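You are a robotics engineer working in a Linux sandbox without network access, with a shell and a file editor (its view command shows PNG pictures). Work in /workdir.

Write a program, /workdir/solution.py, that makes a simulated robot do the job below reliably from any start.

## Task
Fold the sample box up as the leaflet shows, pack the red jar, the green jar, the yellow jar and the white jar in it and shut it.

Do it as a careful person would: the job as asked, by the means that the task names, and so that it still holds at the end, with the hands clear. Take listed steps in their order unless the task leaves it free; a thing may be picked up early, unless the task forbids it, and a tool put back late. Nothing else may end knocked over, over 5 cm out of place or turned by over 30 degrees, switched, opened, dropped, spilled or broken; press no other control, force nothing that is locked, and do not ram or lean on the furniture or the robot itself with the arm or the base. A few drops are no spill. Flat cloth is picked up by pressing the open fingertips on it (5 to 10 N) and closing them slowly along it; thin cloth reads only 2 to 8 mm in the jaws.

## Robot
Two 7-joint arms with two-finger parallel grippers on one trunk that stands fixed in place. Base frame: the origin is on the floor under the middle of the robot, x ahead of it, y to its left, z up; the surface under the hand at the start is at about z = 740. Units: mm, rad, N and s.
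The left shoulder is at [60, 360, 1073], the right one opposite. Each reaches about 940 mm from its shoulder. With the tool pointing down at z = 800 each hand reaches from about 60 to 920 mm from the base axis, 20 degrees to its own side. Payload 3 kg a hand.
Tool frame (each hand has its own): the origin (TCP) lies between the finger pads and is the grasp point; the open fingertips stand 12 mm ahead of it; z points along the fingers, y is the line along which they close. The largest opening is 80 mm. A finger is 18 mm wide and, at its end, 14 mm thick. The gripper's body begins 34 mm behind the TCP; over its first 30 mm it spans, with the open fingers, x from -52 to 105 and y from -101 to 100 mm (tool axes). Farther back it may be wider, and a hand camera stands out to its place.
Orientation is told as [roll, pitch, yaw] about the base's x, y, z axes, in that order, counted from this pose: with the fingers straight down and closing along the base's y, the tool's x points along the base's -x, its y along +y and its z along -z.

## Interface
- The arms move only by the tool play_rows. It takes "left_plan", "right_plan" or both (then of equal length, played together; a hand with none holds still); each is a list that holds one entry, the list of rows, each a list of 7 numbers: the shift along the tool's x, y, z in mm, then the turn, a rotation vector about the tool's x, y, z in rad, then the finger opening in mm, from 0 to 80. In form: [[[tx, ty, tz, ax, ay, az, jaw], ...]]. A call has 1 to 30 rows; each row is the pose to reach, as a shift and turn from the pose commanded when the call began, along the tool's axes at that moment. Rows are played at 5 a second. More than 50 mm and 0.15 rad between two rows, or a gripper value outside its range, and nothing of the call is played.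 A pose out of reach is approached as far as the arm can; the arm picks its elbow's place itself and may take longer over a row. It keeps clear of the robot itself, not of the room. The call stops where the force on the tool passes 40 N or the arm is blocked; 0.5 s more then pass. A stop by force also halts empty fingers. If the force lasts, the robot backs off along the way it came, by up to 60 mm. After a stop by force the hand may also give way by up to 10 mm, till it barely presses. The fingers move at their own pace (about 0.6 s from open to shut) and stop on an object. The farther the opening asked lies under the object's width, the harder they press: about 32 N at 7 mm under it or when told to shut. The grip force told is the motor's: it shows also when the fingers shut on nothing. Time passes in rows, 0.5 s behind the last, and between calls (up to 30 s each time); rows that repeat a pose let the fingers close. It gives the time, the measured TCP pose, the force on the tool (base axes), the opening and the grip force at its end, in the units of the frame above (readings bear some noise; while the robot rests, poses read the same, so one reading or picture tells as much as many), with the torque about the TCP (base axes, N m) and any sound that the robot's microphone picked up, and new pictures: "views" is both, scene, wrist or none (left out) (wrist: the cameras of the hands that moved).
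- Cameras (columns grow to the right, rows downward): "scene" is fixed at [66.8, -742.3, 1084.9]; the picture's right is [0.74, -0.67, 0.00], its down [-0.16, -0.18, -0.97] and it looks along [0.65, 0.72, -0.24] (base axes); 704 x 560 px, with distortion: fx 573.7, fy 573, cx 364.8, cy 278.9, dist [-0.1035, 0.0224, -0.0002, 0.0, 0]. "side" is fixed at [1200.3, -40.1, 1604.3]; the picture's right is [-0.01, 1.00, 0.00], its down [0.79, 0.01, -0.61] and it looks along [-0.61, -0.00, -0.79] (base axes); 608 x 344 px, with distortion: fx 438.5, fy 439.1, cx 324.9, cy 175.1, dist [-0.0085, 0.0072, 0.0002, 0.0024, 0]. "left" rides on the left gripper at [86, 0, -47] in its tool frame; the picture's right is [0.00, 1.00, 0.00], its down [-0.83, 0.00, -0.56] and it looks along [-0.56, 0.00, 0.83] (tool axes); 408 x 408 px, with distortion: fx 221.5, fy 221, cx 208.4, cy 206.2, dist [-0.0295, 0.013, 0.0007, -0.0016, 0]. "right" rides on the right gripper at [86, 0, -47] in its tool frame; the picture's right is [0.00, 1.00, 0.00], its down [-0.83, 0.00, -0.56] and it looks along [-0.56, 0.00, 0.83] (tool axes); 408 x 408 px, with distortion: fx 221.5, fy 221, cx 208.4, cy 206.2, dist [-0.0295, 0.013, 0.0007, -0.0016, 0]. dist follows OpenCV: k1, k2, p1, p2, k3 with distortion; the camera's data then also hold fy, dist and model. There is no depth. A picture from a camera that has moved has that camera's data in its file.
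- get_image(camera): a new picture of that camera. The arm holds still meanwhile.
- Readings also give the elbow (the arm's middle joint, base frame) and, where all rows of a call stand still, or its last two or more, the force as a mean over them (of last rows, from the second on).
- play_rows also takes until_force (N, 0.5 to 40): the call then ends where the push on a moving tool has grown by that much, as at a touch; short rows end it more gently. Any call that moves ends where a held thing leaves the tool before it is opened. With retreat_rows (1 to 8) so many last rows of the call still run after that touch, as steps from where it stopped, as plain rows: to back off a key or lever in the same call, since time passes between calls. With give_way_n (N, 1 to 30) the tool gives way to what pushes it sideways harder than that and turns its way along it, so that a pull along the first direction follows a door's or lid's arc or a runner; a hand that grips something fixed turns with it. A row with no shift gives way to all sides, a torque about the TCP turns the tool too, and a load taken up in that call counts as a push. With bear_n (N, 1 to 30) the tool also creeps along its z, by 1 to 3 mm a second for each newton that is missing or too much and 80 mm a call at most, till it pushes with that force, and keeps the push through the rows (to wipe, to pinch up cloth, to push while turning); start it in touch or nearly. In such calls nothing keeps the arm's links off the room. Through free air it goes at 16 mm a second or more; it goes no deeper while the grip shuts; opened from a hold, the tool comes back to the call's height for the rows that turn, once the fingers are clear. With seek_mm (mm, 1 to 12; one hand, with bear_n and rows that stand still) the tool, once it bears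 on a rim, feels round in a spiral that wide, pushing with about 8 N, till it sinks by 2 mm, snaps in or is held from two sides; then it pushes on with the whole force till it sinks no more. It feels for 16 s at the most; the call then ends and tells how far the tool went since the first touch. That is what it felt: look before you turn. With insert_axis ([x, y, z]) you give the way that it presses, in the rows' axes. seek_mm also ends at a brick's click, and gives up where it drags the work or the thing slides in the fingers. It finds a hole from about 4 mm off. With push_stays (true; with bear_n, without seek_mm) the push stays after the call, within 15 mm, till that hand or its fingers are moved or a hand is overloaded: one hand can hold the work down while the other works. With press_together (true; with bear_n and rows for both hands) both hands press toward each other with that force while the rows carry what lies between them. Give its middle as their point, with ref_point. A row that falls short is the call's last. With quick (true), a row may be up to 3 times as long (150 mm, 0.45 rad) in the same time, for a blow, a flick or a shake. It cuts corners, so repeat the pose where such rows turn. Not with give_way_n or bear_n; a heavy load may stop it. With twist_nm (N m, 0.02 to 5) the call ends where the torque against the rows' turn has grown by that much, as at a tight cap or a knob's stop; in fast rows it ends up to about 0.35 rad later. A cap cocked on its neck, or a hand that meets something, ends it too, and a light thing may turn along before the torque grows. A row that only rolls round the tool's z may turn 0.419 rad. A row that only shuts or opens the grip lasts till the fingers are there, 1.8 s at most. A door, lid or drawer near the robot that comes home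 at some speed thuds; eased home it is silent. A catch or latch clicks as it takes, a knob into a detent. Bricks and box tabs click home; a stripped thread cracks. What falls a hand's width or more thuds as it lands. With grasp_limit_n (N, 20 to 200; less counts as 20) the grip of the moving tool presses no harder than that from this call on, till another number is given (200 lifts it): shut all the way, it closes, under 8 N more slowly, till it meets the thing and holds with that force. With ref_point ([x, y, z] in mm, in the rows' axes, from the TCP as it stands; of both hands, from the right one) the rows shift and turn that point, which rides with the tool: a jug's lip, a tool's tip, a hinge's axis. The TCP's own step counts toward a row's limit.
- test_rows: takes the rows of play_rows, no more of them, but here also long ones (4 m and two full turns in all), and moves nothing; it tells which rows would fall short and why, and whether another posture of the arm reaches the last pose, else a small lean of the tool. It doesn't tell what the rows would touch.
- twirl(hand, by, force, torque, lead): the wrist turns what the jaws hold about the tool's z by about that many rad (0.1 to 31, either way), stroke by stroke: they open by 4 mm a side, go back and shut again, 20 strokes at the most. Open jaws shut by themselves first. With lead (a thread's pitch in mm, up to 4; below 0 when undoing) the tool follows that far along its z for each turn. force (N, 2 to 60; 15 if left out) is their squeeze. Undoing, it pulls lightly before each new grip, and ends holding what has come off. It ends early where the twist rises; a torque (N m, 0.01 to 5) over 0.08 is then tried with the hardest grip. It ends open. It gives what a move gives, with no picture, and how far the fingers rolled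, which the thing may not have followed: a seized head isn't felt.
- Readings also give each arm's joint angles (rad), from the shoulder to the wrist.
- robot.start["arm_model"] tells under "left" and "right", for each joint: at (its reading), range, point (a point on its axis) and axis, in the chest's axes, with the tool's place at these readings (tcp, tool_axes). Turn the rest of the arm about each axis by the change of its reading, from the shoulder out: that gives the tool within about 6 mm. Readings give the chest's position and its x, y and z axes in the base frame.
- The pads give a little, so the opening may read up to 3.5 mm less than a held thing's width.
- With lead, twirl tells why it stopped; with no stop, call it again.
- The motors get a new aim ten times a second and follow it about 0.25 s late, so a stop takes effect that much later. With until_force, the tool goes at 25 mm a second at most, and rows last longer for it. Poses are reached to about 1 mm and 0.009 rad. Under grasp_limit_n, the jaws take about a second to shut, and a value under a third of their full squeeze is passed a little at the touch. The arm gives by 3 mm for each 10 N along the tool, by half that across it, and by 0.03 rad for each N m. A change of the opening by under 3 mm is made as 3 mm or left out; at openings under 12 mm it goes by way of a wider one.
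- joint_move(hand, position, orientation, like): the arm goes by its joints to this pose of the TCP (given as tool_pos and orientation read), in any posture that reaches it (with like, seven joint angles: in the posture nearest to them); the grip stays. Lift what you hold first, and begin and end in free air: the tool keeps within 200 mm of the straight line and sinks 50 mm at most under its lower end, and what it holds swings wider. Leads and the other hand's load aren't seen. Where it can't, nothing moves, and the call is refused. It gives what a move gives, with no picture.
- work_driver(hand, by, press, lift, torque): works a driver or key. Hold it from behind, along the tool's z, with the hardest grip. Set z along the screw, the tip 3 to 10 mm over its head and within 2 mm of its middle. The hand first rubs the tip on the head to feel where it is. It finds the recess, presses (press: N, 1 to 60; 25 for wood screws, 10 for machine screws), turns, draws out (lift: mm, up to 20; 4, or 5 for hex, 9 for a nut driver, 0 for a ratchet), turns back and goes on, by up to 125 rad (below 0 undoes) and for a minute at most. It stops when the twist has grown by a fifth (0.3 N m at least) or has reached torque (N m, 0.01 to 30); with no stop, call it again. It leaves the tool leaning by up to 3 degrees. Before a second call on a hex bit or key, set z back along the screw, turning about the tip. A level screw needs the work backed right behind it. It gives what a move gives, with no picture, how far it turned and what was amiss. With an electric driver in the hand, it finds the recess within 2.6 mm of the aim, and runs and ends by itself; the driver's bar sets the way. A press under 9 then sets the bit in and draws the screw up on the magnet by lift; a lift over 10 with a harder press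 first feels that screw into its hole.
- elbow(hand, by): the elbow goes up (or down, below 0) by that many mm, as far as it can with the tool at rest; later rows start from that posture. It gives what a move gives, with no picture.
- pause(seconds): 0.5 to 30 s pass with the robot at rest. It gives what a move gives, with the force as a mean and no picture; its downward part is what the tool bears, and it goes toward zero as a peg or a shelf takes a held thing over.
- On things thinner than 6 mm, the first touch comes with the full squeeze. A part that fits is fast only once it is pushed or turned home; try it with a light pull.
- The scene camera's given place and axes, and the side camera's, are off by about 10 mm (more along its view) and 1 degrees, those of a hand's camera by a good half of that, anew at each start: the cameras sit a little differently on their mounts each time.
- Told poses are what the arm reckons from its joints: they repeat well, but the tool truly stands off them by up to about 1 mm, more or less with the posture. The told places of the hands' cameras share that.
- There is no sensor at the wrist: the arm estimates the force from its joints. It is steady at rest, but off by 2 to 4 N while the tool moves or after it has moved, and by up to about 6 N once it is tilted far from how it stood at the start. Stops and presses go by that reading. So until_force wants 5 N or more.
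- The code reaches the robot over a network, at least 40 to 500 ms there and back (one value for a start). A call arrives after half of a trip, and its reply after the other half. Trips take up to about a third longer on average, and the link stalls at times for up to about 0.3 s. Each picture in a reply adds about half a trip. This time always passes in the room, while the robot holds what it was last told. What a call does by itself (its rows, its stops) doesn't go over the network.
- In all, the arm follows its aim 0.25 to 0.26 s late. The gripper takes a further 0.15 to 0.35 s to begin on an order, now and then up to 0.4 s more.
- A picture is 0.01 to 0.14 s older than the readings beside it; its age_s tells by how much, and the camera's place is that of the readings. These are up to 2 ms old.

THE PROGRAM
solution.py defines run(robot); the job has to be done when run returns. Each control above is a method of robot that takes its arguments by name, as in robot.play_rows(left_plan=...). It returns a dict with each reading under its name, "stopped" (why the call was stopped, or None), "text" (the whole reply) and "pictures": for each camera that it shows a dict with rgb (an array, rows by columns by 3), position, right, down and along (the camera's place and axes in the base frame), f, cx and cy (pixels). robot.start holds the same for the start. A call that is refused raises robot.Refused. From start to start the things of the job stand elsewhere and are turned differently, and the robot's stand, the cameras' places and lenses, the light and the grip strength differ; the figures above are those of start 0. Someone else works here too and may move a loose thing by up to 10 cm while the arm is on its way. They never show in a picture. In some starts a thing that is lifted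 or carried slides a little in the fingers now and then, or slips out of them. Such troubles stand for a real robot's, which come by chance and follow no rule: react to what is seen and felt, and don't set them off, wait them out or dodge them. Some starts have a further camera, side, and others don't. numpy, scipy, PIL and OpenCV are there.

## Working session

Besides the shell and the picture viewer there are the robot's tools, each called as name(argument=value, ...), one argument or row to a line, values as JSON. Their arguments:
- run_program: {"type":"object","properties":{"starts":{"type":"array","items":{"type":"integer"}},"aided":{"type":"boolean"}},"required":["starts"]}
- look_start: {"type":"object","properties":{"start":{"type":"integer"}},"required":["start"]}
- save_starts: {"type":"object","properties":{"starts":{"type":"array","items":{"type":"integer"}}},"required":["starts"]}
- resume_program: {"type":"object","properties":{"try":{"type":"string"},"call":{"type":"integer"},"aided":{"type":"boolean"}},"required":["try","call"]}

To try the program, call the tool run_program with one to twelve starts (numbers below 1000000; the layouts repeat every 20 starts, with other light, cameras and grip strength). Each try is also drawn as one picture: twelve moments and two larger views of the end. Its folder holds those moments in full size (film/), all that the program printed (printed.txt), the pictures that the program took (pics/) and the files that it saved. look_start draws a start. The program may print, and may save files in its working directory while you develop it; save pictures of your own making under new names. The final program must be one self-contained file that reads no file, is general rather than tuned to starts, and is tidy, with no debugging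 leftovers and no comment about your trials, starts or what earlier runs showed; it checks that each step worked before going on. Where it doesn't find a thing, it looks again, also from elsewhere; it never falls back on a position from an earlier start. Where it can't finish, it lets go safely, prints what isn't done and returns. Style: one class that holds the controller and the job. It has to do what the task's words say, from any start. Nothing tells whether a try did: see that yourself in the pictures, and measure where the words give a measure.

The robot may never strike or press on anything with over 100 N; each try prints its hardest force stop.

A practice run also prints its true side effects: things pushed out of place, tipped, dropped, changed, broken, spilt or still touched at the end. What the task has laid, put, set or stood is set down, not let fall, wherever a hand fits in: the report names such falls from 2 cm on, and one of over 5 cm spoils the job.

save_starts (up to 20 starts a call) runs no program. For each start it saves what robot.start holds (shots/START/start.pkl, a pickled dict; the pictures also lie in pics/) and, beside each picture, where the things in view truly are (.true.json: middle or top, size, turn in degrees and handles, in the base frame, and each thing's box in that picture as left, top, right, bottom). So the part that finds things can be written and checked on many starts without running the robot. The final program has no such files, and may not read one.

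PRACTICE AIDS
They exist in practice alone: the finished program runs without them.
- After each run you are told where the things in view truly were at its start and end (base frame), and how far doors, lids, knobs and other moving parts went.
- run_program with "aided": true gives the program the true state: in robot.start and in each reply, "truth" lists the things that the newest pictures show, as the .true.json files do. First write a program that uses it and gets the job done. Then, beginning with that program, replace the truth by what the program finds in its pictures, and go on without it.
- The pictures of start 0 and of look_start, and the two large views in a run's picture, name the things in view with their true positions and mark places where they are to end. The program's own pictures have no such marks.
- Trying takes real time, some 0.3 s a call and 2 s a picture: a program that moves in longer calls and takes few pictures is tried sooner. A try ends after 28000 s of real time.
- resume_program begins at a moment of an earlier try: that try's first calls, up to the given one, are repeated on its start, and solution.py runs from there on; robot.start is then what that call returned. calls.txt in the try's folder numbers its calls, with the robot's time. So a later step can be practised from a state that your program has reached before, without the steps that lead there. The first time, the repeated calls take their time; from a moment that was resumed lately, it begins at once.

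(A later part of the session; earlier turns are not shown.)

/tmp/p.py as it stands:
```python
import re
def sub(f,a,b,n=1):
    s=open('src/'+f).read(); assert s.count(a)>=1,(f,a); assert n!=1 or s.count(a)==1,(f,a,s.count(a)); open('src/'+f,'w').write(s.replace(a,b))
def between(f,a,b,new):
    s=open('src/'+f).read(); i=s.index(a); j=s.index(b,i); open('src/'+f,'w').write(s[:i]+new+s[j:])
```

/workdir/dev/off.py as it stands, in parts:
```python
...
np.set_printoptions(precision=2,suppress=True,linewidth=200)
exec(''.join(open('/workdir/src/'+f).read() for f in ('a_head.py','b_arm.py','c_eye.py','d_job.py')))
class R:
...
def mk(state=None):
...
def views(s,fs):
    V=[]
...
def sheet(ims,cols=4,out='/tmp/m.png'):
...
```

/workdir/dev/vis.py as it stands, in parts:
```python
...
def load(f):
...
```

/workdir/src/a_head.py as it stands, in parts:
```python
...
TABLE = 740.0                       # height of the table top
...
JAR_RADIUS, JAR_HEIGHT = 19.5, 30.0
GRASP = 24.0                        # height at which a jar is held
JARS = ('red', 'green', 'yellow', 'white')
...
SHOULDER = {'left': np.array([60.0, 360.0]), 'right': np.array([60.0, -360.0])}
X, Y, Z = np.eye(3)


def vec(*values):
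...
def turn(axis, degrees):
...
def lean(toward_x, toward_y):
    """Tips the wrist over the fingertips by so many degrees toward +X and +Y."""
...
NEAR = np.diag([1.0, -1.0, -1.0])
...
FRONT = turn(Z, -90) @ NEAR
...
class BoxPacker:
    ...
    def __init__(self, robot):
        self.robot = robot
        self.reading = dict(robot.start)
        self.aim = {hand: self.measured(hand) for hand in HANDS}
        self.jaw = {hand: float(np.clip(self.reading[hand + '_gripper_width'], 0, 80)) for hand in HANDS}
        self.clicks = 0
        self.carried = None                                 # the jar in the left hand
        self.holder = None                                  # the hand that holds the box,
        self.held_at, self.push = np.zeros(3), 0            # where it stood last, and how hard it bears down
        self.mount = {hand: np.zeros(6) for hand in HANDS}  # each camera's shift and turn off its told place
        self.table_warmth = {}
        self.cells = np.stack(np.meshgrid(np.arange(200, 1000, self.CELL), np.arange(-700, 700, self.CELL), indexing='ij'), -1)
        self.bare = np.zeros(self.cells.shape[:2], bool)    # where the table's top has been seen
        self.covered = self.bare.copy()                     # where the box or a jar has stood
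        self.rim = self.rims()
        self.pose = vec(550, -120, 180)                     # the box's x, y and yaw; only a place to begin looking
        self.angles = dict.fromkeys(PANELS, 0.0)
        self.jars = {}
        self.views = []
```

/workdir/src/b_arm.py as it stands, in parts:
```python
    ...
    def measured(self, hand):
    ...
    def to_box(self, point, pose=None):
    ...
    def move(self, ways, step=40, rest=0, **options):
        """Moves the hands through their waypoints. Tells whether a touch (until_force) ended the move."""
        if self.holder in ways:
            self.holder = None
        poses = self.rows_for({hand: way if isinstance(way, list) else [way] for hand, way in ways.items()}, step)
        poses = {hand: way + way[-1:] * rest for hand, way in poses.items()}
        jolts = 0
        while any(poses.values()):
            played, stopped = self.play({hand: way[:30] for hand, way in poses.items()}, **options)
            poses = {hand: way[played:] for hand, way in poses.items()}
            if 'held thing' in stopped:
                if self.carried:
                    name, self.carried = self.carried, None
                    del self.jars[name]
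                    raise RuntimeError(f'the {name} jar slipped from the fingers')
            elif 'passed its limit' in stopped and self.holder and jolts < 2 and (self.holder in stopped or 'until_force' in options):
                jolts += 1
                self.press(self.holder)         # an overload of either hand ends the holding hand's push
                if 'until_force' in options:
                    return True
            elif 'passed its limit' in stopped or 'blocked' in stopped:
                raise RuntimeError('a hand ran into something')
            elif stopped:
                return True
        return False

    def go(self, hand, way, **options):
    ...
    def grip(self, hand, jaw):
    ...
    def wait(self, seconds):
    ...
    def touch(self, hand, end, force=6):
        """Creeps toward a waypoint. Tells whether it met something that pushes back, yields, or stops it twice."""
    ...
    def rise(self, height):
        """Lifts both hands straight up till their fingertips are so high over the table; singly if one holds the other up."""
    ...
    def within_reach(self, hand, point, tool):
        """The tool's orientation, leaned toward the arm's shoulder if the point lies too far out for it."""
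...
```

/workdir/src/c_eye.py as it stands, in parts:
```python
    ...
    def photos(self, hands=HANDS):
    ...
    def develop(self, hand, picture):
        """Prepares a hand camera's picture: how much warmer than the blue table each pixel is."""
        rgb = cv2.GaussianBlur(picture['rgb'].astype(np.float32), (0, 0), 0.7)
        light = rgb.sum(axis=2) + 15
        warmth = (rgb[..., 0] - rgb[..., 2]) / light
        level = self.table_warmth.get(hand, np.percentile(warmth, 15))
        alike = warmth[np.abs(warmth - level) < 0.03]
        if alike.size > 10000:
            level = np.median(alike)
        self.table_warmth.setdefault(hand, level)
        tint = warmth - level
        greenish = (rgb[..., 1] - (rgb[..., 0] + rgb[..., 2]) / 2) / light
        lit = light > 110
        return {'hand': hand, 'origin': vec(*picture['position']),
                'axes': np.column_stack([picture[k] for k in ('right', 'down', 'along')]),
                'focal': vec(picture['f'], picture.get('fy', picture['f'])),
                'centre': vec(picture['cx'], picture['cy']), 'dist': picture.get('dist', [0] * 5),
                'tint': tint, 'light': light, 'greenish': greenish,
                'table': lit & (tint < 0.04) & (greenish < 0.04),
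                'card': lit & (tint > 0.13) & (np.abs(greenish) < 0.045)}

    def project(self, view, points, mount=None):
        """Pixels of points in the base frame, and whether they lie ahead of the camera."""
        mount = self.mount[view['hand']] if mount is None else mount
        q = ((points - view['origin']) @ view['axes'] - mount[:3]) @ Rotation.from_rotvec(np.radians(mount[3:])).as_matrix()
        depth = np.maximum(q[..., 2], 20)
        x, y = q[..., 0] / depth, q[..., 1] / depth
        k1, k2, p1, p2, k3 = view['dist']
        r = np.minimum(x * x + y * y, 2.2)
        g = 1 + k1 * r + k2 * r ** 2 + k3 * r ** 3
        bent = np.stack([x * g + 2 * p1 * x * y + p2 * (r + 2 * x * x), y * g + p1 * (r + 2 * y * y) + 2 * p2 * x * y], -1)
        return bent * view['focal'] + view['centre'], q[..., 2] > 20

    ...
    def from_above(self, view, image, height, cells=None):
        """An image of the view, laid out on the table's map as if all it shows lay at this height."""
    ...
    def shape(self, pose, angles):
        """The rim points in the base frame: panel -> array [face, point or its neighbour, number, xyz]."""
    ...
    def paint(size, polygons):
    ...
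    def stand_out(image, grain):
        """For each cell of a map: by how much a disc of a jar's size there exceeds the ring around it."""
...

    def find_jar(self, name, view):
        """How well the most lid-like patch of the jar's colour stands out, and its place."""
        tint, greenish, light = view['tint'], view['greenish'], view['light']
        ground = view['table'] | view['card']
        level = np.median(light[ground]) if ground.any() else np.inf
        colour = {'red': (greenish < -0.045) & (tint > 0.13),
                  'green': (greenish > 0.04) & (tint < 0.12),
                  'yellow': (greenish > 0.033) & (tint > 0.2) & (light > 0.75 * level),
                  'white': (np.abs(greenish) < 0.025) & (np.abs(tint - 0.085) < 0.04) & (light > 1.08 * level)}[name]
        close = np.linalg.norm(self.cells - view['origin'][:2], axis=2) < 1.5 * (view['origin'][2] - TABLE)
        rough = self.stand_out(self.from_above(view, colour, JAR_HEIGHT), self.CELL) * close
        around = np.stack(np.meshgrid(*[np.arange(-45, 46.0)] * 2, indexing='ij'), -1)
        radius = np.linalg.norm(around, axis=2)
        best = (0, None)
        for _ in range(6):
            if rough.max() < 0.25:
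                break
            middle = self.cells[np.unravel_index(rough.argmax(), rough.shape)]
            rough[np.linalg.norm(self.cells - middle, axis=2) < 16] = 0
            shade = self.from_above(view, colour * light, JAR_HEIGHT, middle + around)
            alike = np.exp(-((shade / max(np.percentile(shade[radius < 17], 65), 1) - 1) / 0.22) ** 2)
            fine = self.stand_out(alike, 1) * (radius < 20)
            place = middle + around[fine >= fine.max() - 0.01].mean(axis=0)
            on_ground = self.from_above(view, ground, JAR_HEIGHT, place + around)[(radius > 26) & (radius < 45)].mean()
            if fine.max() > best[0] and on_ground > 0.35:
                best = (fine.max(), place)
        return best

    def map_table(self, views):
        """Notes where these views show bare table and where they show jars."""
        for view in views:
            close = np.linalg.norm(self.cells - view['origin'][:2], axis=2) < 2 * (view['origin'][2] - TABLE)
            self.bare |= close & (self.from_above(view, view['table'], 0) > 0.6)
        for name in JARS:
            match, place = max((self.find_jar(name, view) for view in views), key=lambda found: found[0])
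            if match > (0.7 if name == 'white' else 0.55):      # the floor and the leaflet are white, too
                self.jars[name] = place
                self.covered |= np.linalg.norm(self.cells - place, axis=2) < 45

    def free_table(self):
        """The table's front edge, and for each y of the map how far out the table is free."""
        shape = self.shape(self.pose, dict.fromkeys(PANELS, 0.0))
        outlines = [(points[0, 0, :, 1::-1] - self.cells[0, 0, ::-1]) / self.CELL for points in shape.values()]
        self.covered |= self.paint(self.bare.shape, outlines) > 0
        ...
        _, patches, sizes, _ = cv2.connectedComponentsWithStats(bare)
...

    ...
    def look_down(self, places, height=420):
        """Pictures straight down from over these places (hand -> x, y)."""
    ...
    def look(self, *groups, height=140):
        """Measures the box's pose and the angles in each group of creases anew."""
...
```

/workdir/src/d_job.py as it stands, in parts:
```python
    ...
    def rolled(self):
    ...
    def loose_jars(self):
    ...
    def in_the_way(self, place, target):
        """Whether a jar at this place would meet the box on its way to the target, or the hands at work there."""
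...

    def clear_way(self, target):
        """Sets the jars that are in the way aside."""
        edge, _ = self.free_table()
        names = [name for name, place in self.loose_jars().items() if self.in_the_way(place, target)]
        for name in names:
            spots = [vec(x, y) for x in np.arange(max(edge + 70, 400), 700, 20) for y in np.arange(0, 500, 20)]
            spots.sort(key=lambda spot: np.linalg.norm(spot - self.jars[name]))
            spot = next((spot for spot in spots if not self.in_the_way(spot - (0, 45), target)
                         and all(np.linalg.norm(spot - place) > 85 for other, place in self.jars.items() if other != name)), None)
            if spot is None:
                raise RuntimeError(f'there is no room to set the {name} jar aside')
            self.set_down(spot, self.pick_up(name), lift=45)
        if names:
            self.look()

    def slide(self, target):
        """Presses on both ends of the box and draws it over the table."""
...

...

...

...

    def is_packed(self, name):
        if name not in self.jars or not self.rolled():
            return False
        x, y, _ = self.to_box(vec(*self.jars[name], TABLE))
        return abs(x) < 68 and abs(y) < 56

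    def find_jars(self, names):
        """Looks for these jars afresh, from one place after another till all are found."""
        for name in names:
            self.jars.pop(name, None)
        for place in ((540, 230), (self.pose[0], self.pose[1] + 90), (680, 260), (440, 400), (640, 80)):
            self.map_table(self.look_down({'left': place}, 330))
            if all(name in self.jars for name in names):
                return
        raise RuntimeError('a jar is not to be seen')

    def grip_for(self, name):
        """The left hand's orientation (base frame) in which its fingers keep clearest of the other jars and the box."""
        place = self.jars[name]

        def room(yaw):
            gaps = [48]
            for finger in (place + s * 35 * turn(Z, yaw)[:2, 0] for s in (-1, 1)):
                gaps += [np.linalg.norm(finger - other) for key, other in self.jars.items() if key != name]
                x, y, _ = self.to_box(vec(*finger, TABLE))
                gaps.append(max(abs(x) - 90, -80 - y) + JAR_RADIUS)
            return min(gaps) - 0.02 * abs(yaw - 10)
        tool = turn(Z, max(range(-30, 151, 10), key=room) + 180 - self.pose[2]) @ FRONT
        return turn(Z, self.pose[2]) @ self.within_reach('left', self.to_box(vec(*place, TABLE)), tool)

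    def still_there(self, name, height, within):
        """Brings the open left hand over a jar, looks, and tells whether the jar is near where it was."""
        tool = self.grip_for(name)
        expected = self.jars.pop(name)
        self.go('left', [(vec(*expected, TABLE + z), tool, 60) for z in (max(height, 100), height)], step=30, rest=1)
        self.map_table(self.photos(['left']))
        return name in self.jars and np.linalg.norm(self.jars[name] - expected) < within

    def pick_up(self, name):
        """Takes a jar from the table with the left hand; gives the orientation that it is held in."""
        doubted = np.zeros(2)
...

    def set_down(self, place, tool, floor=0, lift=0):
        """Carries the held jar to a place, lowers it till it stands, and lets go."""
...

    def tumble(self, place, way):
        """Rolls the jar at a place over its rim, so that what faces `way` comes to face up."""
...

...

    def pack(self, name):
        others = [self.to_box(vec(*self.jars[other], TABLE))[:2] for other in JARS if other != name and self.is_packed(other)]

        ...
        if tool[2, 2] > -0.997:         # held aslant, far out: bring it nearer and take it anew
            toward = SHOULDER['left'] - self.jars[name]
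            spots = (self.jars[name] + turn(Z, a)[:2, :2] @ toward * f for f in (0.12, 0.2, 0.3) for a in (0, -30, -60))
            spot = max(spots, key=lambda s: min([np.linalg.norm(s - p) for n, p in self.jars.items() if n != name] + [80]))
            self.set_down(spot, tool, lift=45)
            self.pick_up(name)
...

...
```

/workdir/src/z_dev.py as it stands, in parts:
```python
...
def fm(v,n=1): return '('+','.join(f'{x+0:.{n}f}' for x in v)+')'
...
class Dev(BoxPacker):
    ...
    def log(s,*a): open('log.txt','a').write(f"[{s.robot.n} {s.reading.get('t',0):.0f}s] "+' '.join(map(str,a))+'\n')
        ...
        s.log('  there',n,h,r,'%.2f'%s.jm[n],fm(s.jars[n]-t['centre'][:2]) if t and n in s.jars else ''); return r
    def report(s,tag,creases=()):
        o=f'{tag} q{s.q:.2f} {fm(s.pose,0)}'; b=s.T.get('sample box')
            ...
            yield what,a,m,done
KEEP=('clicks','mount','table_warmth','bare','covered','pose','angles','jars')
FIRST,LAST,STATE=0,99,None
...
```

View /tmp/m.png

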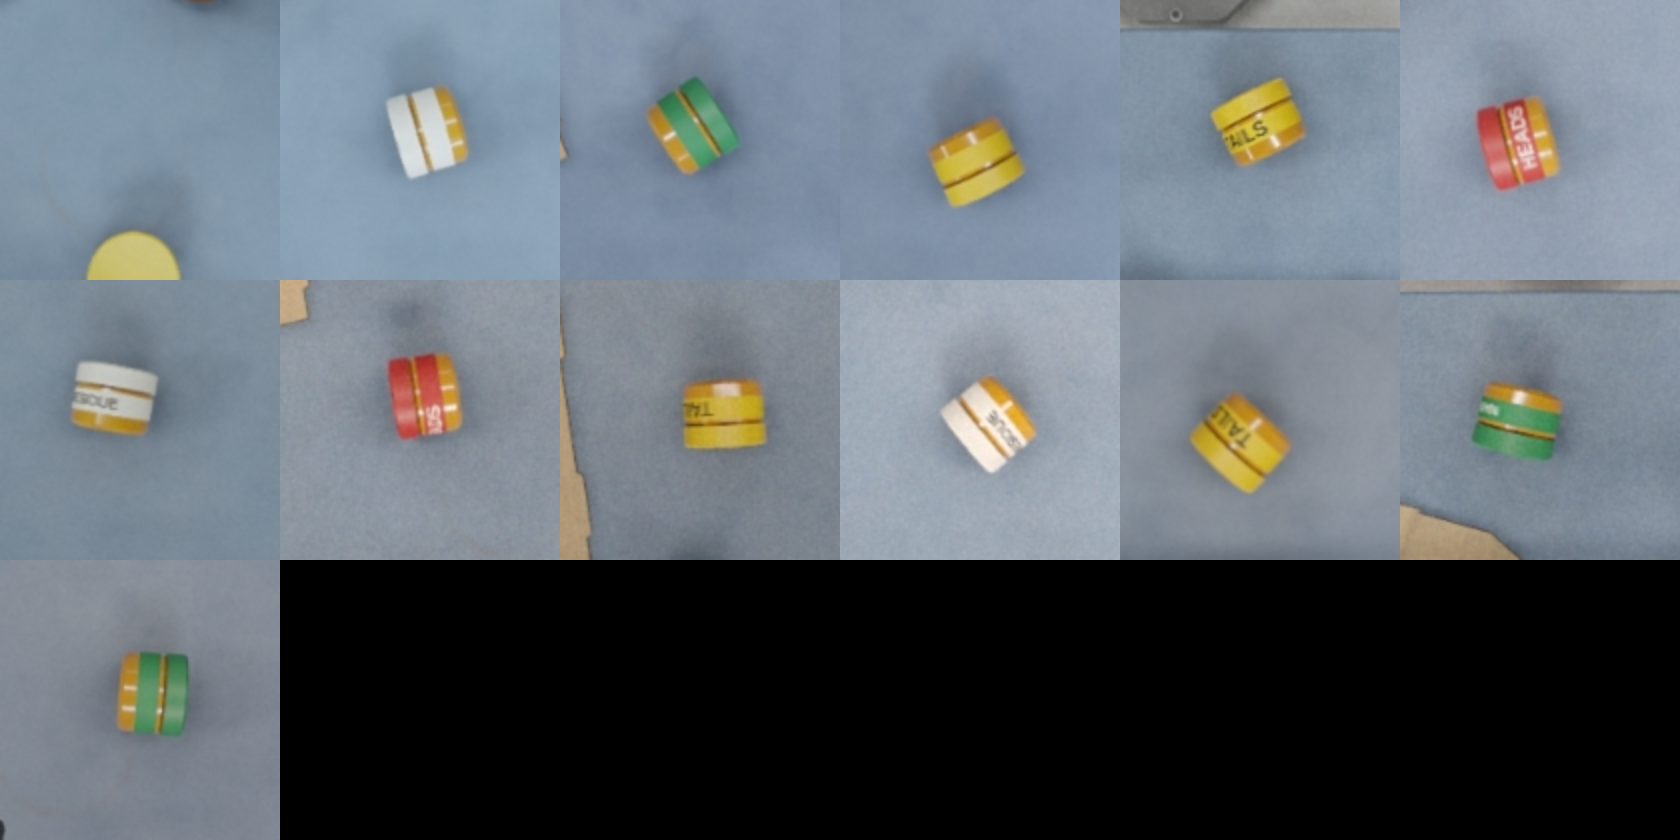

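```bash
cd /workdir; cat > /tmp/a.py <<'E'
import sys; sys.path.insert(0,'dev')
from off import *
def data():
    for d in sorted(glob.glob('runs/051_*')):
        D,st=pickle.load(open(d+'/fallen.pkl','rb')); s=mk()
        for k,v in st.items(): setattr(s,k,v)
        for i,(p,t) in enumerate(D):
            v=s.develop('left',p); v['rgb']=p['rgb']
            yield d[-2:],s,v,{x['name'][:-4]:x for x in t if x['name'].endswith(' jar')},i<len(D)-2
E
python3 - <<'E'
exec(open('/tmp/a.py').read())
around=np.stack(np.meshgrid(*[np.arange(-25,26.0)]*2,indexing='ij'),-1)
for d,s,v,T,close in data():
    lvl=np.median(v['light'][v['table']|v['card']]); gt=np.median(v['greenish'][v['table']])
    o=''
    for n,t in T.items():
        c=np.array(t['centre'][:2]); 
        if np.linalg.norm(c-v['origin'][:2])>(40 if t['tilt'] else 250): continue
        m={k:s.from_above(v,v[k],30,c+around) for k in('tint','greenish','light')}
        f=lambda z:f"t{np.percentile(m['tint'][z],[15,85]).round(2)} g{np.percentile(m['greenish'][z],[15,85]).round(3)} l{np.median(m['light'][z])/lvl:.2f}"
        if t['tilt']:
            a=turn(Z,t['yaw']+90)[:2,0]; u=around@a; w=around@np.array([-a[1],a[0]])
            z1,z2=[(abs(u*sg+11)<2)&(abs(w)<14) for sg in(1,-1)]
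            print(d,n,'A',f(z1),'| B',f(z2),'tab %.3f'%gt)
        elif n=='yellow' and not close:
            print(d,'   yellow lid',f(np.linalg.norm(around,axis=2)<14),'tab %.3f'%gt,'card',np.percentile(v['tint'][v['card']],[50,99]).round(2) if v['card'].sum()>3000 else '', np.median(v['greenish'][v['card']]).round(3))
E
```

```text
17 white A t[0.08 0.08] g[0.   0.01] l1.37 | B t[0.24 0.41] g[0.04 0.08] l0.93 tab 0.004
17    yellow lid t[0.23 0.25] g[0.05 0.06] l1.09 tab 0.004 card [0.15 0.16] 0.015
17    yellow lid t[0.29 0.3 ] g[0.08 0.09] l1.04 tab 0.004 card [0.15 0.21] 0.015
20 green A t[-0.    0.03] g[0.11 0.17] l0.83 | B t[0.28 0.45] g[0.03 0.08] l0.88 tab -0.004
20 yellow A t[0.3  0.37] g[0.07 0.1 ] l1.10 | B t[0.27 0.48] g[0.03 0.09] l0.89 tab -0.004
20 green A t[-0.    0.03] g[0.1  0.16] l0.81 | B t[0.28 0.4 ] g[0.04 0.07] l0.87 tab -0.004
21 yellow A t[0.27 0.49] g[0.03 0.08] l0.87 | B t[0.32 0.43] g[0.08 0.13] l1.03 tab 0.001
22 red A t[0.25 0.41] g[0.03 0.07] l0.90 | B t[0.23 0.43] g[-0.17 -0.08] l0.87 tab -0.002
22    yellow lid t[0.22 0.22] g[0.05 0.05] l1.13 tab -0.002 card [0.15 0.2 ] 0.01
22    yellow lid t[0.23 0.24] g[0.05 0.06] l1.14 tab -0.002 card [0.16 0.25] 0.01
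23 white A t[0.31 0.47] g[0.05 0.09] l0.89 | B t[0.07 0.08] g[0.01 0.01] l1.39 tab 0.003
24 red A t[0.24 0.43] g[0.02 0.06] l0.92 | B t[0.24 0.42] g[-0.16 -0.08] l0.85 tab -0.001
24 yellow A t[0.13 0.43] g[-0.    0.06] l0.95 | B t[0.29 0.43] g[0.07 0.12] l1.03 tab -0.001
24 white A t[0.29 0.45] g[0.03 0.07] l0.89 | B t[0.08 0.08] g[-0.  0.] l1.40 tab -0.001
24 red A t[0.23 0.36] g[0.02 0.04] l0.93 | B t[0.24 0.41] g[-0.16 -0.08] l0.86 tab -0.001
25    yellow lid t[0.29 0.3 ] g[0.08 0.08] l1.05 tab 0.003 card [0.16 0.18] 0.015
25    yellow lid t[0.35 0.36] g[0.1  0.11] l0.98 tab 0.003 card [0.16 0.25] 0.015
26 yellow A t[0.3  0.49] g[0.04 0.09] l0.86 | B t[0.28 0.42] g[0.07 0.12] l1.08 tab -0.002
27 green A t[0.17 0.47] g[0.01 0.08] l0.87 | B t[-0.01  0.04] g[0.12 0.2 ] l0.78 tab -0.001
27    yellow lid t[0.23 0.24] g[0.05 0.05] l1.17 tab -0.001 card  0.011
27    yellow lid t[0.25 0.26] g[0.06 0.06] l1.15 tab -0.001 card [0.17 0.23] 0.01
28 green A t[-0.    0.04] g[0.09 0.18] l0.86 | B t[0.22 0.43] g[0.02 0.07] l0.89 tab -0.004
28    yellow lid t[0.21 0.22] g[0.04 0.04] l1.20 tab -0.003 card [0.16 0.22] 0.007
28    yellow lid t[0.28 0.29] g[0.06 0.07] l1.14 tab -0.003 card [0.16 0.26] 0.007
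29    yellow lid t[0.29 0.3 ] g[0.08 0.08] l1.09 tab -0.001 card [0.16 0.16] 0.013
29    yellow lid t[0.34 0.36] g[0.1  0.11] l1.01 tab -0.001 card [0.16 0.25] 0.013
30    yellow lid t[0.34 0.35] g[0.09 0.1 ] l1.01 tab -0.000 card [0.17 0.19] 0.013
30    yellow lid t[0.31 0.32] g[0.08 0.09] l1.12 tab -0.001 card [0.17 0.24] 0.013
```

```bash
cd /workdir; cp -r src /tmp/src_049; python3 - <<'E'
import sys; sys.path.insert(0,'/tmp')
from p import *
between('c_eye.py','''        lit = light > 110
''','''    def project(''','''        lit = light > 110
        table, card = lit & (tint < 0.04) & (greenish < 0.04), lit & (tint > 0.13) & (np.abs(greenish) < 0.045)
        bright = light / (np.median(light[table | card]) if (table | card).any() else np.inf)
        amber = (tint > 0.25) & (greenish > 0.02) & (greenish < 0.35 * tint - 0.052)      # the jars' glass
        return {'hand': hand, 'origin': vec(*picture['position']),
                'axes': np.column_stack([picture[k] for k in ('right', 'down', 'along')]),
                'focal': vec(picture['f'], picture.get('fy', picture['f'])),
                'centre': vec(picture['cx'], picture['cy']), 'dist': picture.get('dist', [0] * 5),
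                'tint': tint, 'light': light, 'table': table, 'card': card, 'amber': amber,
                'red': (greenish < -0.045) & (tint > 0.13),
                'green': (greenish > 0.04) & (tint < 0.12),
                'yellow': (greenish > 0.033) & (tint > 0.2) & (bright > 0.75) & ~amber,
                'white': (np.abs(greenish) < 0.025) & (np.abs(tint - 0.085) < 0.04) & (bright > 1.08)}

''')
between('c_eye.py','''    def find_jar(''','''    def map_table(''','''    def patches(self, view, mask):
        """Places where the mask shows something of a jar's size, with table or card around it."""
        close = np.linalg.norm(self.cells - view['origin'][:2], axis=2) < 1.5 * (view['origin'][2] - TABLE)
        rough = self.stand_out(self.from_above(view, mask, JAR_HEIGHT), self.CELL) * close
        ground = self.from_above(view, view['table'] | view['card'], JAR_HEIGHT)
        for _ in range(6):
            if rough.max() < 0.25:
                return
            middle = self.cells[np.unravel_index(rough.argmax(), rough.shape)]
            distance = np.linalg.norm(self.cells - middle, axis=2)
            rough[distance < 16] = 0
            if ground[(distance > 26) & (distance < 45)].mean() > 0.35:
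                yield middle

    def find_jar(self, name, view):
        """How well the most lid-like patch of the jar's colour stands out, and its place."""
        radius = np.linalg.norm(AROUND, axis=2)
        best = (0, None)
        for middle in self.patches(view, view[name]):
            shade = self.from_above(view, view[name] * view['light'], JAR_HEIGHT, middle + AROUND)
            alike = np.exp(-((shade / max(np.percentile(shade[radius < 17], 65), 1) - 1) / 0.22) ** 2)
            fine = self.stand_out(alike, 1) * (radius < 20)
            if fine.max() > best[0]:
                best = (fine.max(), middle + AROUND[fine >= fine.max() - 0.01].mean(axis=0))
        return best

    def jar_outline(self, eye, place, axis):
        """Where around a place the eye sees a jar's cap and label, and where its amber foot, if it lies along `axis`."""
        side = X if axis[2] else np.cross(Z, axis)
        ring = JAR_RADIUS * np.array([turn(axis, a) @ side for a in range(0, 360, 20)])
        centre = vec(*place, TABLE + (JAR_HEIGHT / 2 if axis[2] else JAR_RADIUS))
        parts = []
        for start, end in ((-7, 15), (-15, -7)):
            rays = np.vstack([centre + ring + along * axis for along in (start, end)]) - eye
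            spots = (eye + rays * (TABLE + JAR_HEIGHT - eye[2]) / rays[:, 2:])[:, :2] - place - AROUND[0, 0]
            parts.append(self.paint(AROUND.shape[:2], [spots[:, ::-1]]) > 0)
        top, foot = parts
        return (top, foot & ~top) if (eye - centre) @ axis > -7 else (top & ~foot, foot)

    def read_jar(self, name, view):
        """Finds a jar however it lies: how well it fits, its place, and the way from its foot to its cap."""
        def total(image, zone):
            return cv2.filter2D(image, -1, zone.astype(np.float32), borderType=cv2.BORDER_CONSTANT)
        best = (0, None, None)
        for middle in self.patches(view, view[name] | view['amber']):
            if any(np.linalg.norm(middle - place) < 30 for other, place in self.jars.items() if other != name):
                continue
            colour, amber = (self.from_above(view, view[key], JAR_HEIGHT, middle + AROUND).astype(np.float32) for key in (name, 'amber'))
            for axis in [Z, -Z] + [turn(Z, a) @ X for a in range(0, 360, 6)]:
                top, foot = self.jar_outline(view['origin'], middle, axis)
                whole = top | foot
                border = (cv2.dilate(whole.astype(np.uint8), np.ones((9, 9), np.uint8)) > 0) & ~whole
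                match = (total(colour, top) + total(amber, foot)) / whole.sum() - total(colour + amber, border) / border.sum()
                if match.max() > best[0]:
                    best = (match.max(), middle + AROUND[match >= match.max() - 0.005].mean(axis=0), axis)
        return best

''')
sub('a_head.py','''X, Y, Z = np.eye(3)
''','''X, Y, Z = np.eye(3)
AROUND = np.stack(np.meshgrid(*[np.arange(-45, 46.0)] * 2, indexing='ij'), -1)      # a fine map around a jar
''')
E
python3 - <<'E'
exec(open('/tmp/a.py').read())
for d,s,v,T,close in data():
    o=''
    for n,t in T.items():
        c=np.array(t['centre'][:2])
        if np.linalg.norm(c-v['origin'][:2])>(v['origin'][2]-740)*0.65: continue
        s.jars={k:np.array(x['centre'][:2]) for k,x in T.items()}
        t0=time.time(); m,p,a=s.read_jar(n,v); dt=time.time()-t0
        u=s.find_jar(n,v)[0]
        if p is None: o+=f' {n[0]}:NONE'; continue
        ang=np.degrees(np.arctan2(a[1],a[0]))
        if t['tilt']: o+=f" {n[0].upper()}L:{m:.2f}/{u:.2f} {(p-c).round()} {'UP' if a[2] else round((ang-t['yaw']+180)%360-180)}"
        else: o+=f" {n[0]}:{m:.2f}/{u:.2f} {np.abs(p-c).max():.0f}{'' if a[2]>0 else ' WRONG'}"
    print(d,'c' if close else 'f',o)
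print(dt)
E
```

```text
17 c  r:0.88/0.94 2 y:0.88/0.88 1
17 c  g:0.89/0.88 2 WL:0.70/0.52 [-1. -1.] -88
17 f  r:0.92/0.97 1 g:0.84/0.95 1 y:0.63/0.88 2 WL:0.62/0.56 [-1.  2.] -88
17 f  r:0.92/0.96 2 g:0.86/0.88 4 y:0.72/0.96 2 WL:0.63/0.66 [-3.  3.] -88
20 c  GL:0.70/0.41 [-1. -1.] -87 y:0.78/0.97 1
20 c  GL:0.72/0.35 [-2. -1.] -87 YL:0.73/0.49 [-2. -1.] -92
20 f  GL:0.69/0.32 [-1. -0.] -87 YL:0.58/0.45 [-1. -2.] -92
20 f  GL:0.64/0.38 [-1. -0.] -93 YL:0.63/0.48 [-1. -1.] -92 w:0.66/0.95 6 WRONG
21 c  r:0.89/0.95 2 g:0.85/0.93 2 YL:0.74/0.46 [-1.  1.] 88
21 f  r:0.90/0.96 2 g:0.87/0.91 2 YL:0.64/0.49 [-1.  2.] 88 w:0.68/0.98 8 WRONG
21 f  r:0.91/0.97 1 g:0.88/0.94 2 YL:0.64/0.47 [-2.  0.] 94 w:0.79/0.97 2
22 c  RL:0.65/0.33 [-0. -2.] 92 g:0.89/0.88 1 y:0.77/0.94 1
22 f  RL:0.65/0.43 [ 0. -2.] 92 g:0.87/0.87 1 y:0.81/0.89 1
22 f  y:0.86/0.89 2
23 c  WL:0.71/0.48 [-1. -2.] 88
23 f  r:0.90/0.97 2 g:0.87/0.88 2 YL:0.67/0.56 [-1. -2.] 88 WL:0.66/0.48 [-3.  2.] 94
23 f  r:0.91/0.91 2 g:0.84/0.88 3 YL:0.78/0.55 [-2. -1.] 94
24 c  RL:0.68/0.38 [ 0. -1.] 87 g:0.86/0.92 2 y:0.76/0.98 0
24 c  RL:0.65/0.37 [ 0. -1.] 87 YL:0.67/0.49 [ 1. -1.] 93
24 c  WL:0.70/0.49 [ 0. -1.] 92
24 f  RL:0.58/0.44 [ 0. -2.] 87 g:0.84/0.94 2 YL:0.76/0.59 [1. 0.] 87 WL:0.68/0.63 [ 1. -1.] 92
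24 f  RL:0.65/0.40 [ 0. -2.] 87 g:0.88/0.93 2 YL:0.80/0.68 [ 2. -1.] 93
25 f  r:0.93/0.96 2 g:0.90/0.96 2 y:0.74/0.94 1 w:0.85/0.97 2
25 f  r:0.91/0.94 2 g:0.86/0.94 4 y:0.82/0.90 2 w:0.76/0.95 4
26 c  g:0.86/0.90 1 YL:0.71/0.45 [0. 1.] 91
26 f  r:0.88/0.93 1 g:0.87/0.90 1 YL:0.73/0.49 [-1.  1.] 91 w:0.34/0.40 351 WRONG
26 f  r:0.87/0.92 2 g:0.88/0.94 2 YL:0.71/0.56 [-1.  1.] 91 w:0.83/0.96 0
27 c  r:0.27/0.11 8 WRONG GL:0.67/0.42 [1. 1.] 92
27 f  r:0.89/0.96 2 y:0.81/0.92 1
27 f  r:0.91/0.96 1 GL:0.64/0.44 [2. 0.] 92 y:0.89/0.95 1 w:0.78/0.97 1
28 c  GL:0.69/0.41 [1. 1.] -92
28 f  r:0.91/0.94 1 GL:0.58/0.33 [0. 0.] -92 y:0.86/0.91 2 w:0.79/0.93 2
28 f  GL:0.52/0.41 [0. 0.] -92 y:0.85/0.94 1
29 f  r:0.91/0.94 1 g:0.87/0.92 2 w:NONE
29 f  r:0.90/0.87 2 g:0.88/0.97 1 y:0.81/0.90 2 w:0.82/0.98 2
30 f  r:0.89/0.92 1 g:0.88/0.94 1 y:0.75/0.95 1 w:0.93/0.98 1
30 f  r:0.90/0.97 2 g:0.87/0.94 1 y:0.75/0.96 2 w:0.78/0.98 2
0.41478991508483887
```

```bash
cd /workdir; python3 - <<'E'
import sys; sys.path.insert(0,'dev')
from off import *
import json
rows=[]
for d in sorted(glob.glob('runs/051_*')):
    D,st=pickle.load(open(d+'/fallen.pkl','rb')); s=mk()
    for k,v in st.items(): setattr(s,k,v)
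    fs=[f for f in sorted(glob.glob(d+'/pics/*_left.png'))]
    pos=[json.load(open(f[:-4]+'.json'))['position'] for f in fs]
    for i in range(1,len(fs)):
        if abs(pos[i][2]-845)<30 and abs(pos[i-1][2]-pos[i][2]-77)<5:
            hi,lo=views(s,fs[i-1:i+1]); s.jars={}
            tcp=lo['origin'][:2]+ (lo['axes'][:,2]*[1,1,0])[:2]/np.linalg.norm(lo['axes'][:2,2])*86
            c=[(n,)+s.find_jar(n,hi) for n in JARS]; c=[x for x in c if x[1]>.55 and np.linalg.norm(x[2]-tcp)<25]
            if not c: continue
            n,m,p=c[0]; m2,p2=s.find_jar(n,lo); m3,p3,a=s.read_jar(n,lo); m4,p4,a4=s.read_jar(n,hi)
            e=lambda q:'-' if q is None else '%.1f'%np.linalg.norm(q-p)
            rows.append(f"{n[0]} hi {m:.2f} rd {m4:.2f} {e(p4)}{'' if a4[2]>0 else 'X'} lo {m2:.2f} {e(p2)} rd {m3:.2f} {e(p3)}{'' if a is not None and a[2]>0 else 'X'}")
rows.sort()
for i in range(0,len(rows),3): print(' | '.join(rows[i:i+3]))
E
```

```text
g hi 0.88 rd 0.89 0.0 lo 0.71 0.4 rd 0.87 1.1 | g hi 0.89 rd 0.90 0.5 lo 0.79 0.5 rd 0.84 0.5 | g hi 0.89 rd 0.91 0.7 lo 0.48 1.0 rd 0.88 0.5
g hi 0.90 rd 0.90 0.0 lo 0.76 0.5 rd 0.81 3.0 | g hi 0.91 rd 0.90 0.7 lo 0.70 0.5 rd 0.88 0.7 | g hi 0.92 rd 0.91 0.5 lo 0.68 1.5 rd 0.86 0.0
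g hi 0.93 rd 0.89 1.0 lo 0.78 0.5 rd 0.86 0.5 | g hi 0.93 rd 0.90 0.0 lo 0.75 0.5 rd 0.86 1.0 | g hi 0.94 rd 0.89 1.1 lo 0.70 0.0 rd 0.85 1.0
g hi 0.94 rd 0.91 0.0 lo 0.69 0.5 rd 0.86 1.0 | g hi 0.94 rd 0.91 1.0 lo 0.81 1.1 rd 0.86 1.4 | g hi 0.95 rd 0.90 0.0 lo 0.68 0.7 rd 0.88 1.0
r hi 0.85 rd 0.91 0.0 lo 0.57 0.5 rd 0.91 0.0 | r hi 0.90 rd 0.92 0.5 lo 0.73 0.5 rd 0.90 0.7 | r hi 0.91 rd 0.91 0.5 lo 0.39 2.0 rd 0.59 4.5
r hi 0.91 rd 0.92 0.0 lo 0.57 0.5 rd 0.70 1.5 | r hi 0.93 rd 0.91 0.0 lo 0.75 0.5 rd 0.88 1.0 | r hi 0.93 rd 0.91 0.7 lo 0.75 0.5 rd 0.90 2.5
r hi 0.93 rd 0.92 0.0 lo 0.74 1.1 rd 0.89 1.8 | r hi 0.93 rd 0.92 0.5 lo 0.77 0.7 rd 0.90 0.7 | r hi 0.93 rd 0.92 1.0 lo 0.78 0.5 rd 0.90 1.0
r hi 0.93 rd 0.93 0.0 lo 0.74 0.6 rd 0.82 1.0 | r hi 0.95 rd 0.91 0.0 lo 0.71 0.6 rd 0.88 2.7 | r hi 0.95 rd 0.91 0.5 lo 0.78 0.7 rd 0.90 1.0
w hi 0.96 rd 0.80 1.6 lo 0.59 1.1 rd 0.47 0.3 | w hi 0.97 rd 0.78 1.5 lo 0.56 0.0 rd 0.48 1.5 | w hi 0.98 rd 0.76 2.2 lo 0.93 0.5 rd 0.74 0.4
w hi 0.98 rd 0.78 1.0 lo 0.88 0.7 rd 0.73 1.4 | w hi 0.98 rd 0.78 1.5 lo 0.50 0.5 rd 0.44 1.5 | w hi 0.98 rd 0.78 1.6 lo 0.96 71.4 rd 0.95 71.4
w hi 0.98 rd 0.78 2.4 lo 0.92 0.7 rd 0.73 1.6 | w hi 0.98 rd 0.79 1.0 lo 0.90 1.0 rd 0.70 2.0 | w hi 0.98 rd 0.79 1.0 lo 0.93 51.7 rd 0.63 53.4
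w hi 0.98 rd 0.79 1.5 lo 0.91 1.5 rd 0.68 3.0 | w hi 0.98 rd 0.82 1.1 lo 0.91 0.5 rd 0.71 0.7 | w hi 0.98 rd 0.82 1.5 lo 0.92 0.5 rd 0.74 1.0
w hi 0.99 rd 0.80 0.5 lo 0.92 0.0 rd 0.70 2.1 | w hi 0.99 rd 0.82 1.0 lo 0.94 0.5 rd 0.68 1.5 | y hi 0.92 rd 0.84 0.5 lo 0.00 - rd 0.57 1.5X
y hi 0.93 rd 0.82 0.7 lo 0.44 2.5 rd 0.44 3.5 | y hi 0.94 rd 0.84 1.0 lo 0.70 1.1 rd 0.61 5.9X | y hi 0.95 rd 0.83 0.0 lo 0.37 0.0 rd 0.63 0.5X
y hi 0.95 rd 0.84 0.5 lo 0.53 2.3 rd 0.48 2.7 | y hi 0.96 rd 0.79 0.7 lo 0.64 1.0 rd 0.57 2.1 | y hi 0.96 rd 0.82 0.0 lo 0.60 0.0 rd 0.56 4.5X
y hi 0.96 rd 0.82 0.0 lo 0.85 0.0 rd 0.75 0.0 | y hi 0.96 rd 0.86 0.5 lo 0.54 1.1 rd 0.57 4.5X | y hi 0.97 rd 0.83 0.5 lo 0.62 0.7 rd 0.54 1.5
y hi 0.97 rd 0.84 0.5 lo 0.86 1.1 rd 0.70 1.3 | y hi 0.98 rd 0.82 0.0 lo 0.84 0.5 rd 0.71 1.4
```

```bash
cd /workdir; python3 - <<'E'
import sys; sys.path.insert(0,'/tmp')
from p import *
sub('c_eye.py','''    def free_table(self):''','''    def sight(self, name, view):
        """Takes from a view where a jar is and whether it has fallen over; tells whether the view shows it."""
        self.map_table([view])
        (match, place), axis = self.find_jar(name, view), Z
        if match < 0.78:
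            match, place, axis = self.read_jar(name, view)
        self.jars.pop(name, None)
        if match > 0.5:
            self.jars[name], self.axis[name] = place, axis
        return name in self.jars

    def free_table(self):''')
sub('a_head.py','''        self.jars = {}
''','''        self.jars = {}                                      # each jar's place,
        self.axis = dict.fromkeys(JARS, Z)                  # and the way from its foot to its cap
''')
sub('b_arm.py','''                    del self.jars[name]
''','''                    self.jars[name] = self.measured('left')[0][:2]
''')
between('d_job.py','''    def is_packed(''','''    def set_down(''','''    def is_packed(self, name):
        """Whether a jar stands in the box, clear of where the wings and the flap come down."""
        if name not in self.jars or not self.rolled() or self.axis[name][2] < 1:
            return False
        x, y, _ = self.to_box(vec(*self.jars[name], TABLE))
        return abs(x) < 57 and -42 < y < 56

    def gap(self, place, name):
        """How far a place is from the middle of the nearest other jar."""
        return min([np.linalg.norm(place - other) for key, other in self.jars.items() if key != name] + [np.inf])

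    def free_spots(self, near):
        """Spots on the table, on the left hand's side, in order of their distance from a place."""
        edge, _ = self.free_table()
        table = cv2.blur((self.bare | self.covered).astype(np.float32), (21, 21)) > 0.9
        x, y = self.cells[..., 0], self.cells[..., 1]
        spots = self.cells[table & (x > max(edge + 70, 400)) & (x < 700) & (y > 0) & (x % 12 == 0) & (y % 12 == 0)]
        return sorted(spots, key=lambda spot: np.linalg.norm(spot - near))

    def grip_for(self, name):
        """The left hand's orientation (base frame) in which its fingers keep clearest of the other jars and the box."""
        place, axis = self.jars[name], self.axis[name]
        yaws = range(-30, 151, 10) if axis[2] else (np.degrees(np.arctan2(axis[1], axis[0])) + vec(30, 120)) % 180 - 30

        def room(yaw):
            gaps = [48]
            for finger in (place + s * 35 * turn(Z, yaw)[:2, 0] for s in (-1, 1)):
                x, y, _ = np.abs(self.to_box(vec(*finger, TABLE)))
                gaps += [self.gap(finger, name), abs(max(x - 85, y - 74)) - 5 + JAR_RADIUS]
            return min(gaps) - 0.02 * abs(yaw - 10)
        tool = turn(Z, max(yaws, key=room) + 180 - self.pose[2]) @ FRONT
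        return turn(Z, self.pose[2]) @ self.within_reach('left', self.to_box(vec(*place, TABLE)), tool)

    def hover(self, name, height):
        """Brings the open left hand over a jar and takes a picture."""
        tool = self.grip_for(name)
        self.go('left', [(vec(*self.jars[name], TABLE + z), tool, 60) for z in (max(height, 100), height)], step=30, rest=1)
        return self.photos(['left'])[0]

    def come_over(self, name):
        """Follows a jar, wherever it has got to, till the left hand is right over it."""
        for _ in range(5):
            self.rise(120)
            places = ((540, 230), self.pose[:2] + (0, 90), (640, 300), (440, 400), (620, 80))
            if name not in self.jars and not any(self.sight(name, *self.look_down({'left': place}, 330)) for place in places):
                break
            expected = self.jars[name]
            if self.sight(name, self.hover(name, 135)) and np.linalg.norm(self.jars[name] - expected) < 15:
                return
        raise RuntimeError(f'the {name} jar is not to be seen')

    def grasp(self, name):
        """Takes the jar under the left hand; gives the orientation that it is held in."""
        tool, place = self.grip_for(name), vec(*self.jars[name], TABLE + GRASP)
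        self.go('left', [(vec(*place[:2], self.aim['left'][0][2]), tool, 60), (place + 26 * Z, tool, 60)], step=25)
        if self.touch('left', (place, tool, 60), force=8) or not 25 < self.grip('left', 0) < 42:
            raise RuntimeError(f'the {name} jar is not between the fingers')
        self.carried = name
        return tool

    def pick_up(self, name):
        """Takes a jar with the left hand, standing it up first if it has fallen over; gives the hand's orientation."""
        doubted = np.zeros(2)
        for _ in range(8):
            self.come_over(name)
            place = self.jars[name]
            if self.axis[name][2] < 1:
                self.stand_up(name)
            elif np.linalg.norm(place - doubted) < 4:
                return self.grasp(name)
            else:
                match, seen = self.find_jar(name, self.hover(name, 58))
                if match > 0.35 and np.linalg.norm(seen - place) < 5:
                    return self.grasp(name)
                doubted = place
        raise RuntimeError(f'the {name} jar does not stand where it was seen')

''')
between('d_job.py','''    def tumble(''','''    def pack(''','''    def stand_up(self, name):
        """Rolls a fallen jar a quarter turn over its rim; if the hand has no room to lean there, carries it elsewhere first."""
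        place, axis = self.jars[name], self.axis[name]
        box = np.vstack([points[0, 0, :, :2] for points in self.shape(self.pose, self.angles).values()])

        def room(spot):
            reach = 240 - abs(np.linalg.norm(spot - SHOULDER['left']) - 495)
            return min(self.gap(spot, name), np.linalg.norm(box - spot, axis=1).min(), reach, 130)
        spot = max(self.free_spots(place), key=room, default=place)
        if room(place) < room(spot) - 10:
            self.set_down(spot, self.grasp(name), lift=72)
            return
        way = X[:2] if axis[2] else axis[:2]
        sign = 1 if way @ turn(Z, 150)[:2, 0] > 0 else -1
        level = turn(Z, np.degrees(np.arctan2(*sign * way[::-1]))) @ NEAR
        first, last = (24, -46) if sign > 0 else (46, -24)      # the camera keeps the hand from leaning far to its side

        def pose(slant, height, jaw=None):
            tool = lean(*slant * way) @ level
            return vec(*place, TABLE + height) - 3 * tool[:, 2], tool, jaw
        self.go('left', [pose(0, 130, 60), pose(first, 110), pose(first, 50)], step=30)
        if self.touch('left', pose(first, JAR_RADIUS), force=8) or not 34 < self.grip('left', 0) < 42:
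            raise RuntimeError(f'the fallen {name} jar is not between the fingers')
        self.go('left', [pose(first, 30), pose(last, 30)], step=10)
        self.touch('left', pose(last, JAR_RADIUS), force=7)
        self.grip('left', 47)
        self.wait(1)
        self.go('left', pose(last, 110), step=20)

''')
between('d_job.py','''    def clear_way(''','''    def slide(''','''    def clear_way(self, target):
        """Sets the jars that are in the way aside."""
        names = [name for name, place in self.loose_jars().items() if self.in_the_way(place, target)]
        for name in names:
            spot = next((spot for spot in self.free_spots(self.jars[name])
                         if self.gap(spot, name) > 85 and not self.in_the_way(spot - (0, 45), target)), None)
            if spot is None:
                raise RuntimeError(f'there is no room to set the {name} jar aside')
            self.set_down(spot, self.pick_up(name), lift=45)
        if names:
            self.look()

''')
sub('d_job.py','''            toward = SHOULDER['left'] - self.jars[name]
            spots = (self.jars[name] + turn(Z, a)[:2, :2] @ toward * f for f in (0.12, 0.2, 0.3) for a in (0, -30, -60))
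            spot = max(spots, key=lambda s: min([np.linalg.norm(s - p) for n, p in self.jars.items() if n != name] + [80]))
''','''            spot = max(self.free_spots(self.jars[name]), key=lambda s: min(self.gap(s, name), 80, self.to_box(vec(*s, TABLE))[1] / -2,
                                                                            780 - np.linalg.norm(s - SHOULDER['left'])))
''')
between('z_dev.py','''    def still_there(''','''    def report(''','''    def sight(s,n,v):
        r=super().sight(n,v); t=s.T.get(n+' jar')
        s.log('  there',n,round(v['origin'][2]-787),r,'%.2f'%s.jm[n],fm(s.jars[n]-t['centre'][:2]) if t and n in s.jars else '',fm(s.axis[n]) if s.axis[n][2]<1 else ''); return r
    def stand_up(s,n): s.log('  STAND',n,fm(s.jars[n],0),fm(s.axis[n])); super().stand_up(n)
''')
sub('z_dev.py',"'pose','angles','jars')","'pose','angles','jars','axis')")
E
grep -n "lift=" src/d_job.py; python3 - <<'E'
import sys; sys.path.insert(0,'/workdir/dev')
from off import *
ims=[]
for f in sorted(glob.glob('/workdir/runs/04[89]*/state_013.pkl')):
    s=mk(f); sp=np.array(s.free_spots(vec(500,200))); print(f[14:26],len(sp),sp.min(0),sp.max(0))
    im=np.dstack([s.bare*120,s.covered*120,s.bare*0]).astype(np.uint8)
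    for p in sp: im[int((p[0]-200)/4),int((p[1]+700)/4)]=255
    ims.append(im)
sheet(ims,4)
E
```

```text
58:            self.set_down(spot, self.pick_up(name), lift=45)
390:    def set_down(self, place, tool, floor=0, lift=0):
415:            self.set_down(spot, self.grasp(name), lift=72)
446:            self.set_down(spot, tool, lift=45)
448:        self.set_down(self.to_base(vec(*slot, 0))[:2], turn(Z, self.pose[2]) @ FRONT, floor=CARD, lift=72)
048_start4/s 1105 [420.  12.] [696. 564.]
048_start5/s 943 [432.  12.] [696. 504.]
048_start6/s 885 [480.  12.] [696. 564.]
048_start8/s 1138 [432.  12.] [696. 612.]
049_start11/ 676 [528.  12.] [696. 564.]
049_start12/ 1265 [408.  12.] [696. 612.]
049_start13/ 677 [528.  12.] [696. 564.]
049_start14/ 885 [480.  12.] [696. 564.]
049_start16/ 882 [480.  12.] [696. 564.]
049_start17/ 880 [480.  12.] [696. 564.]
```

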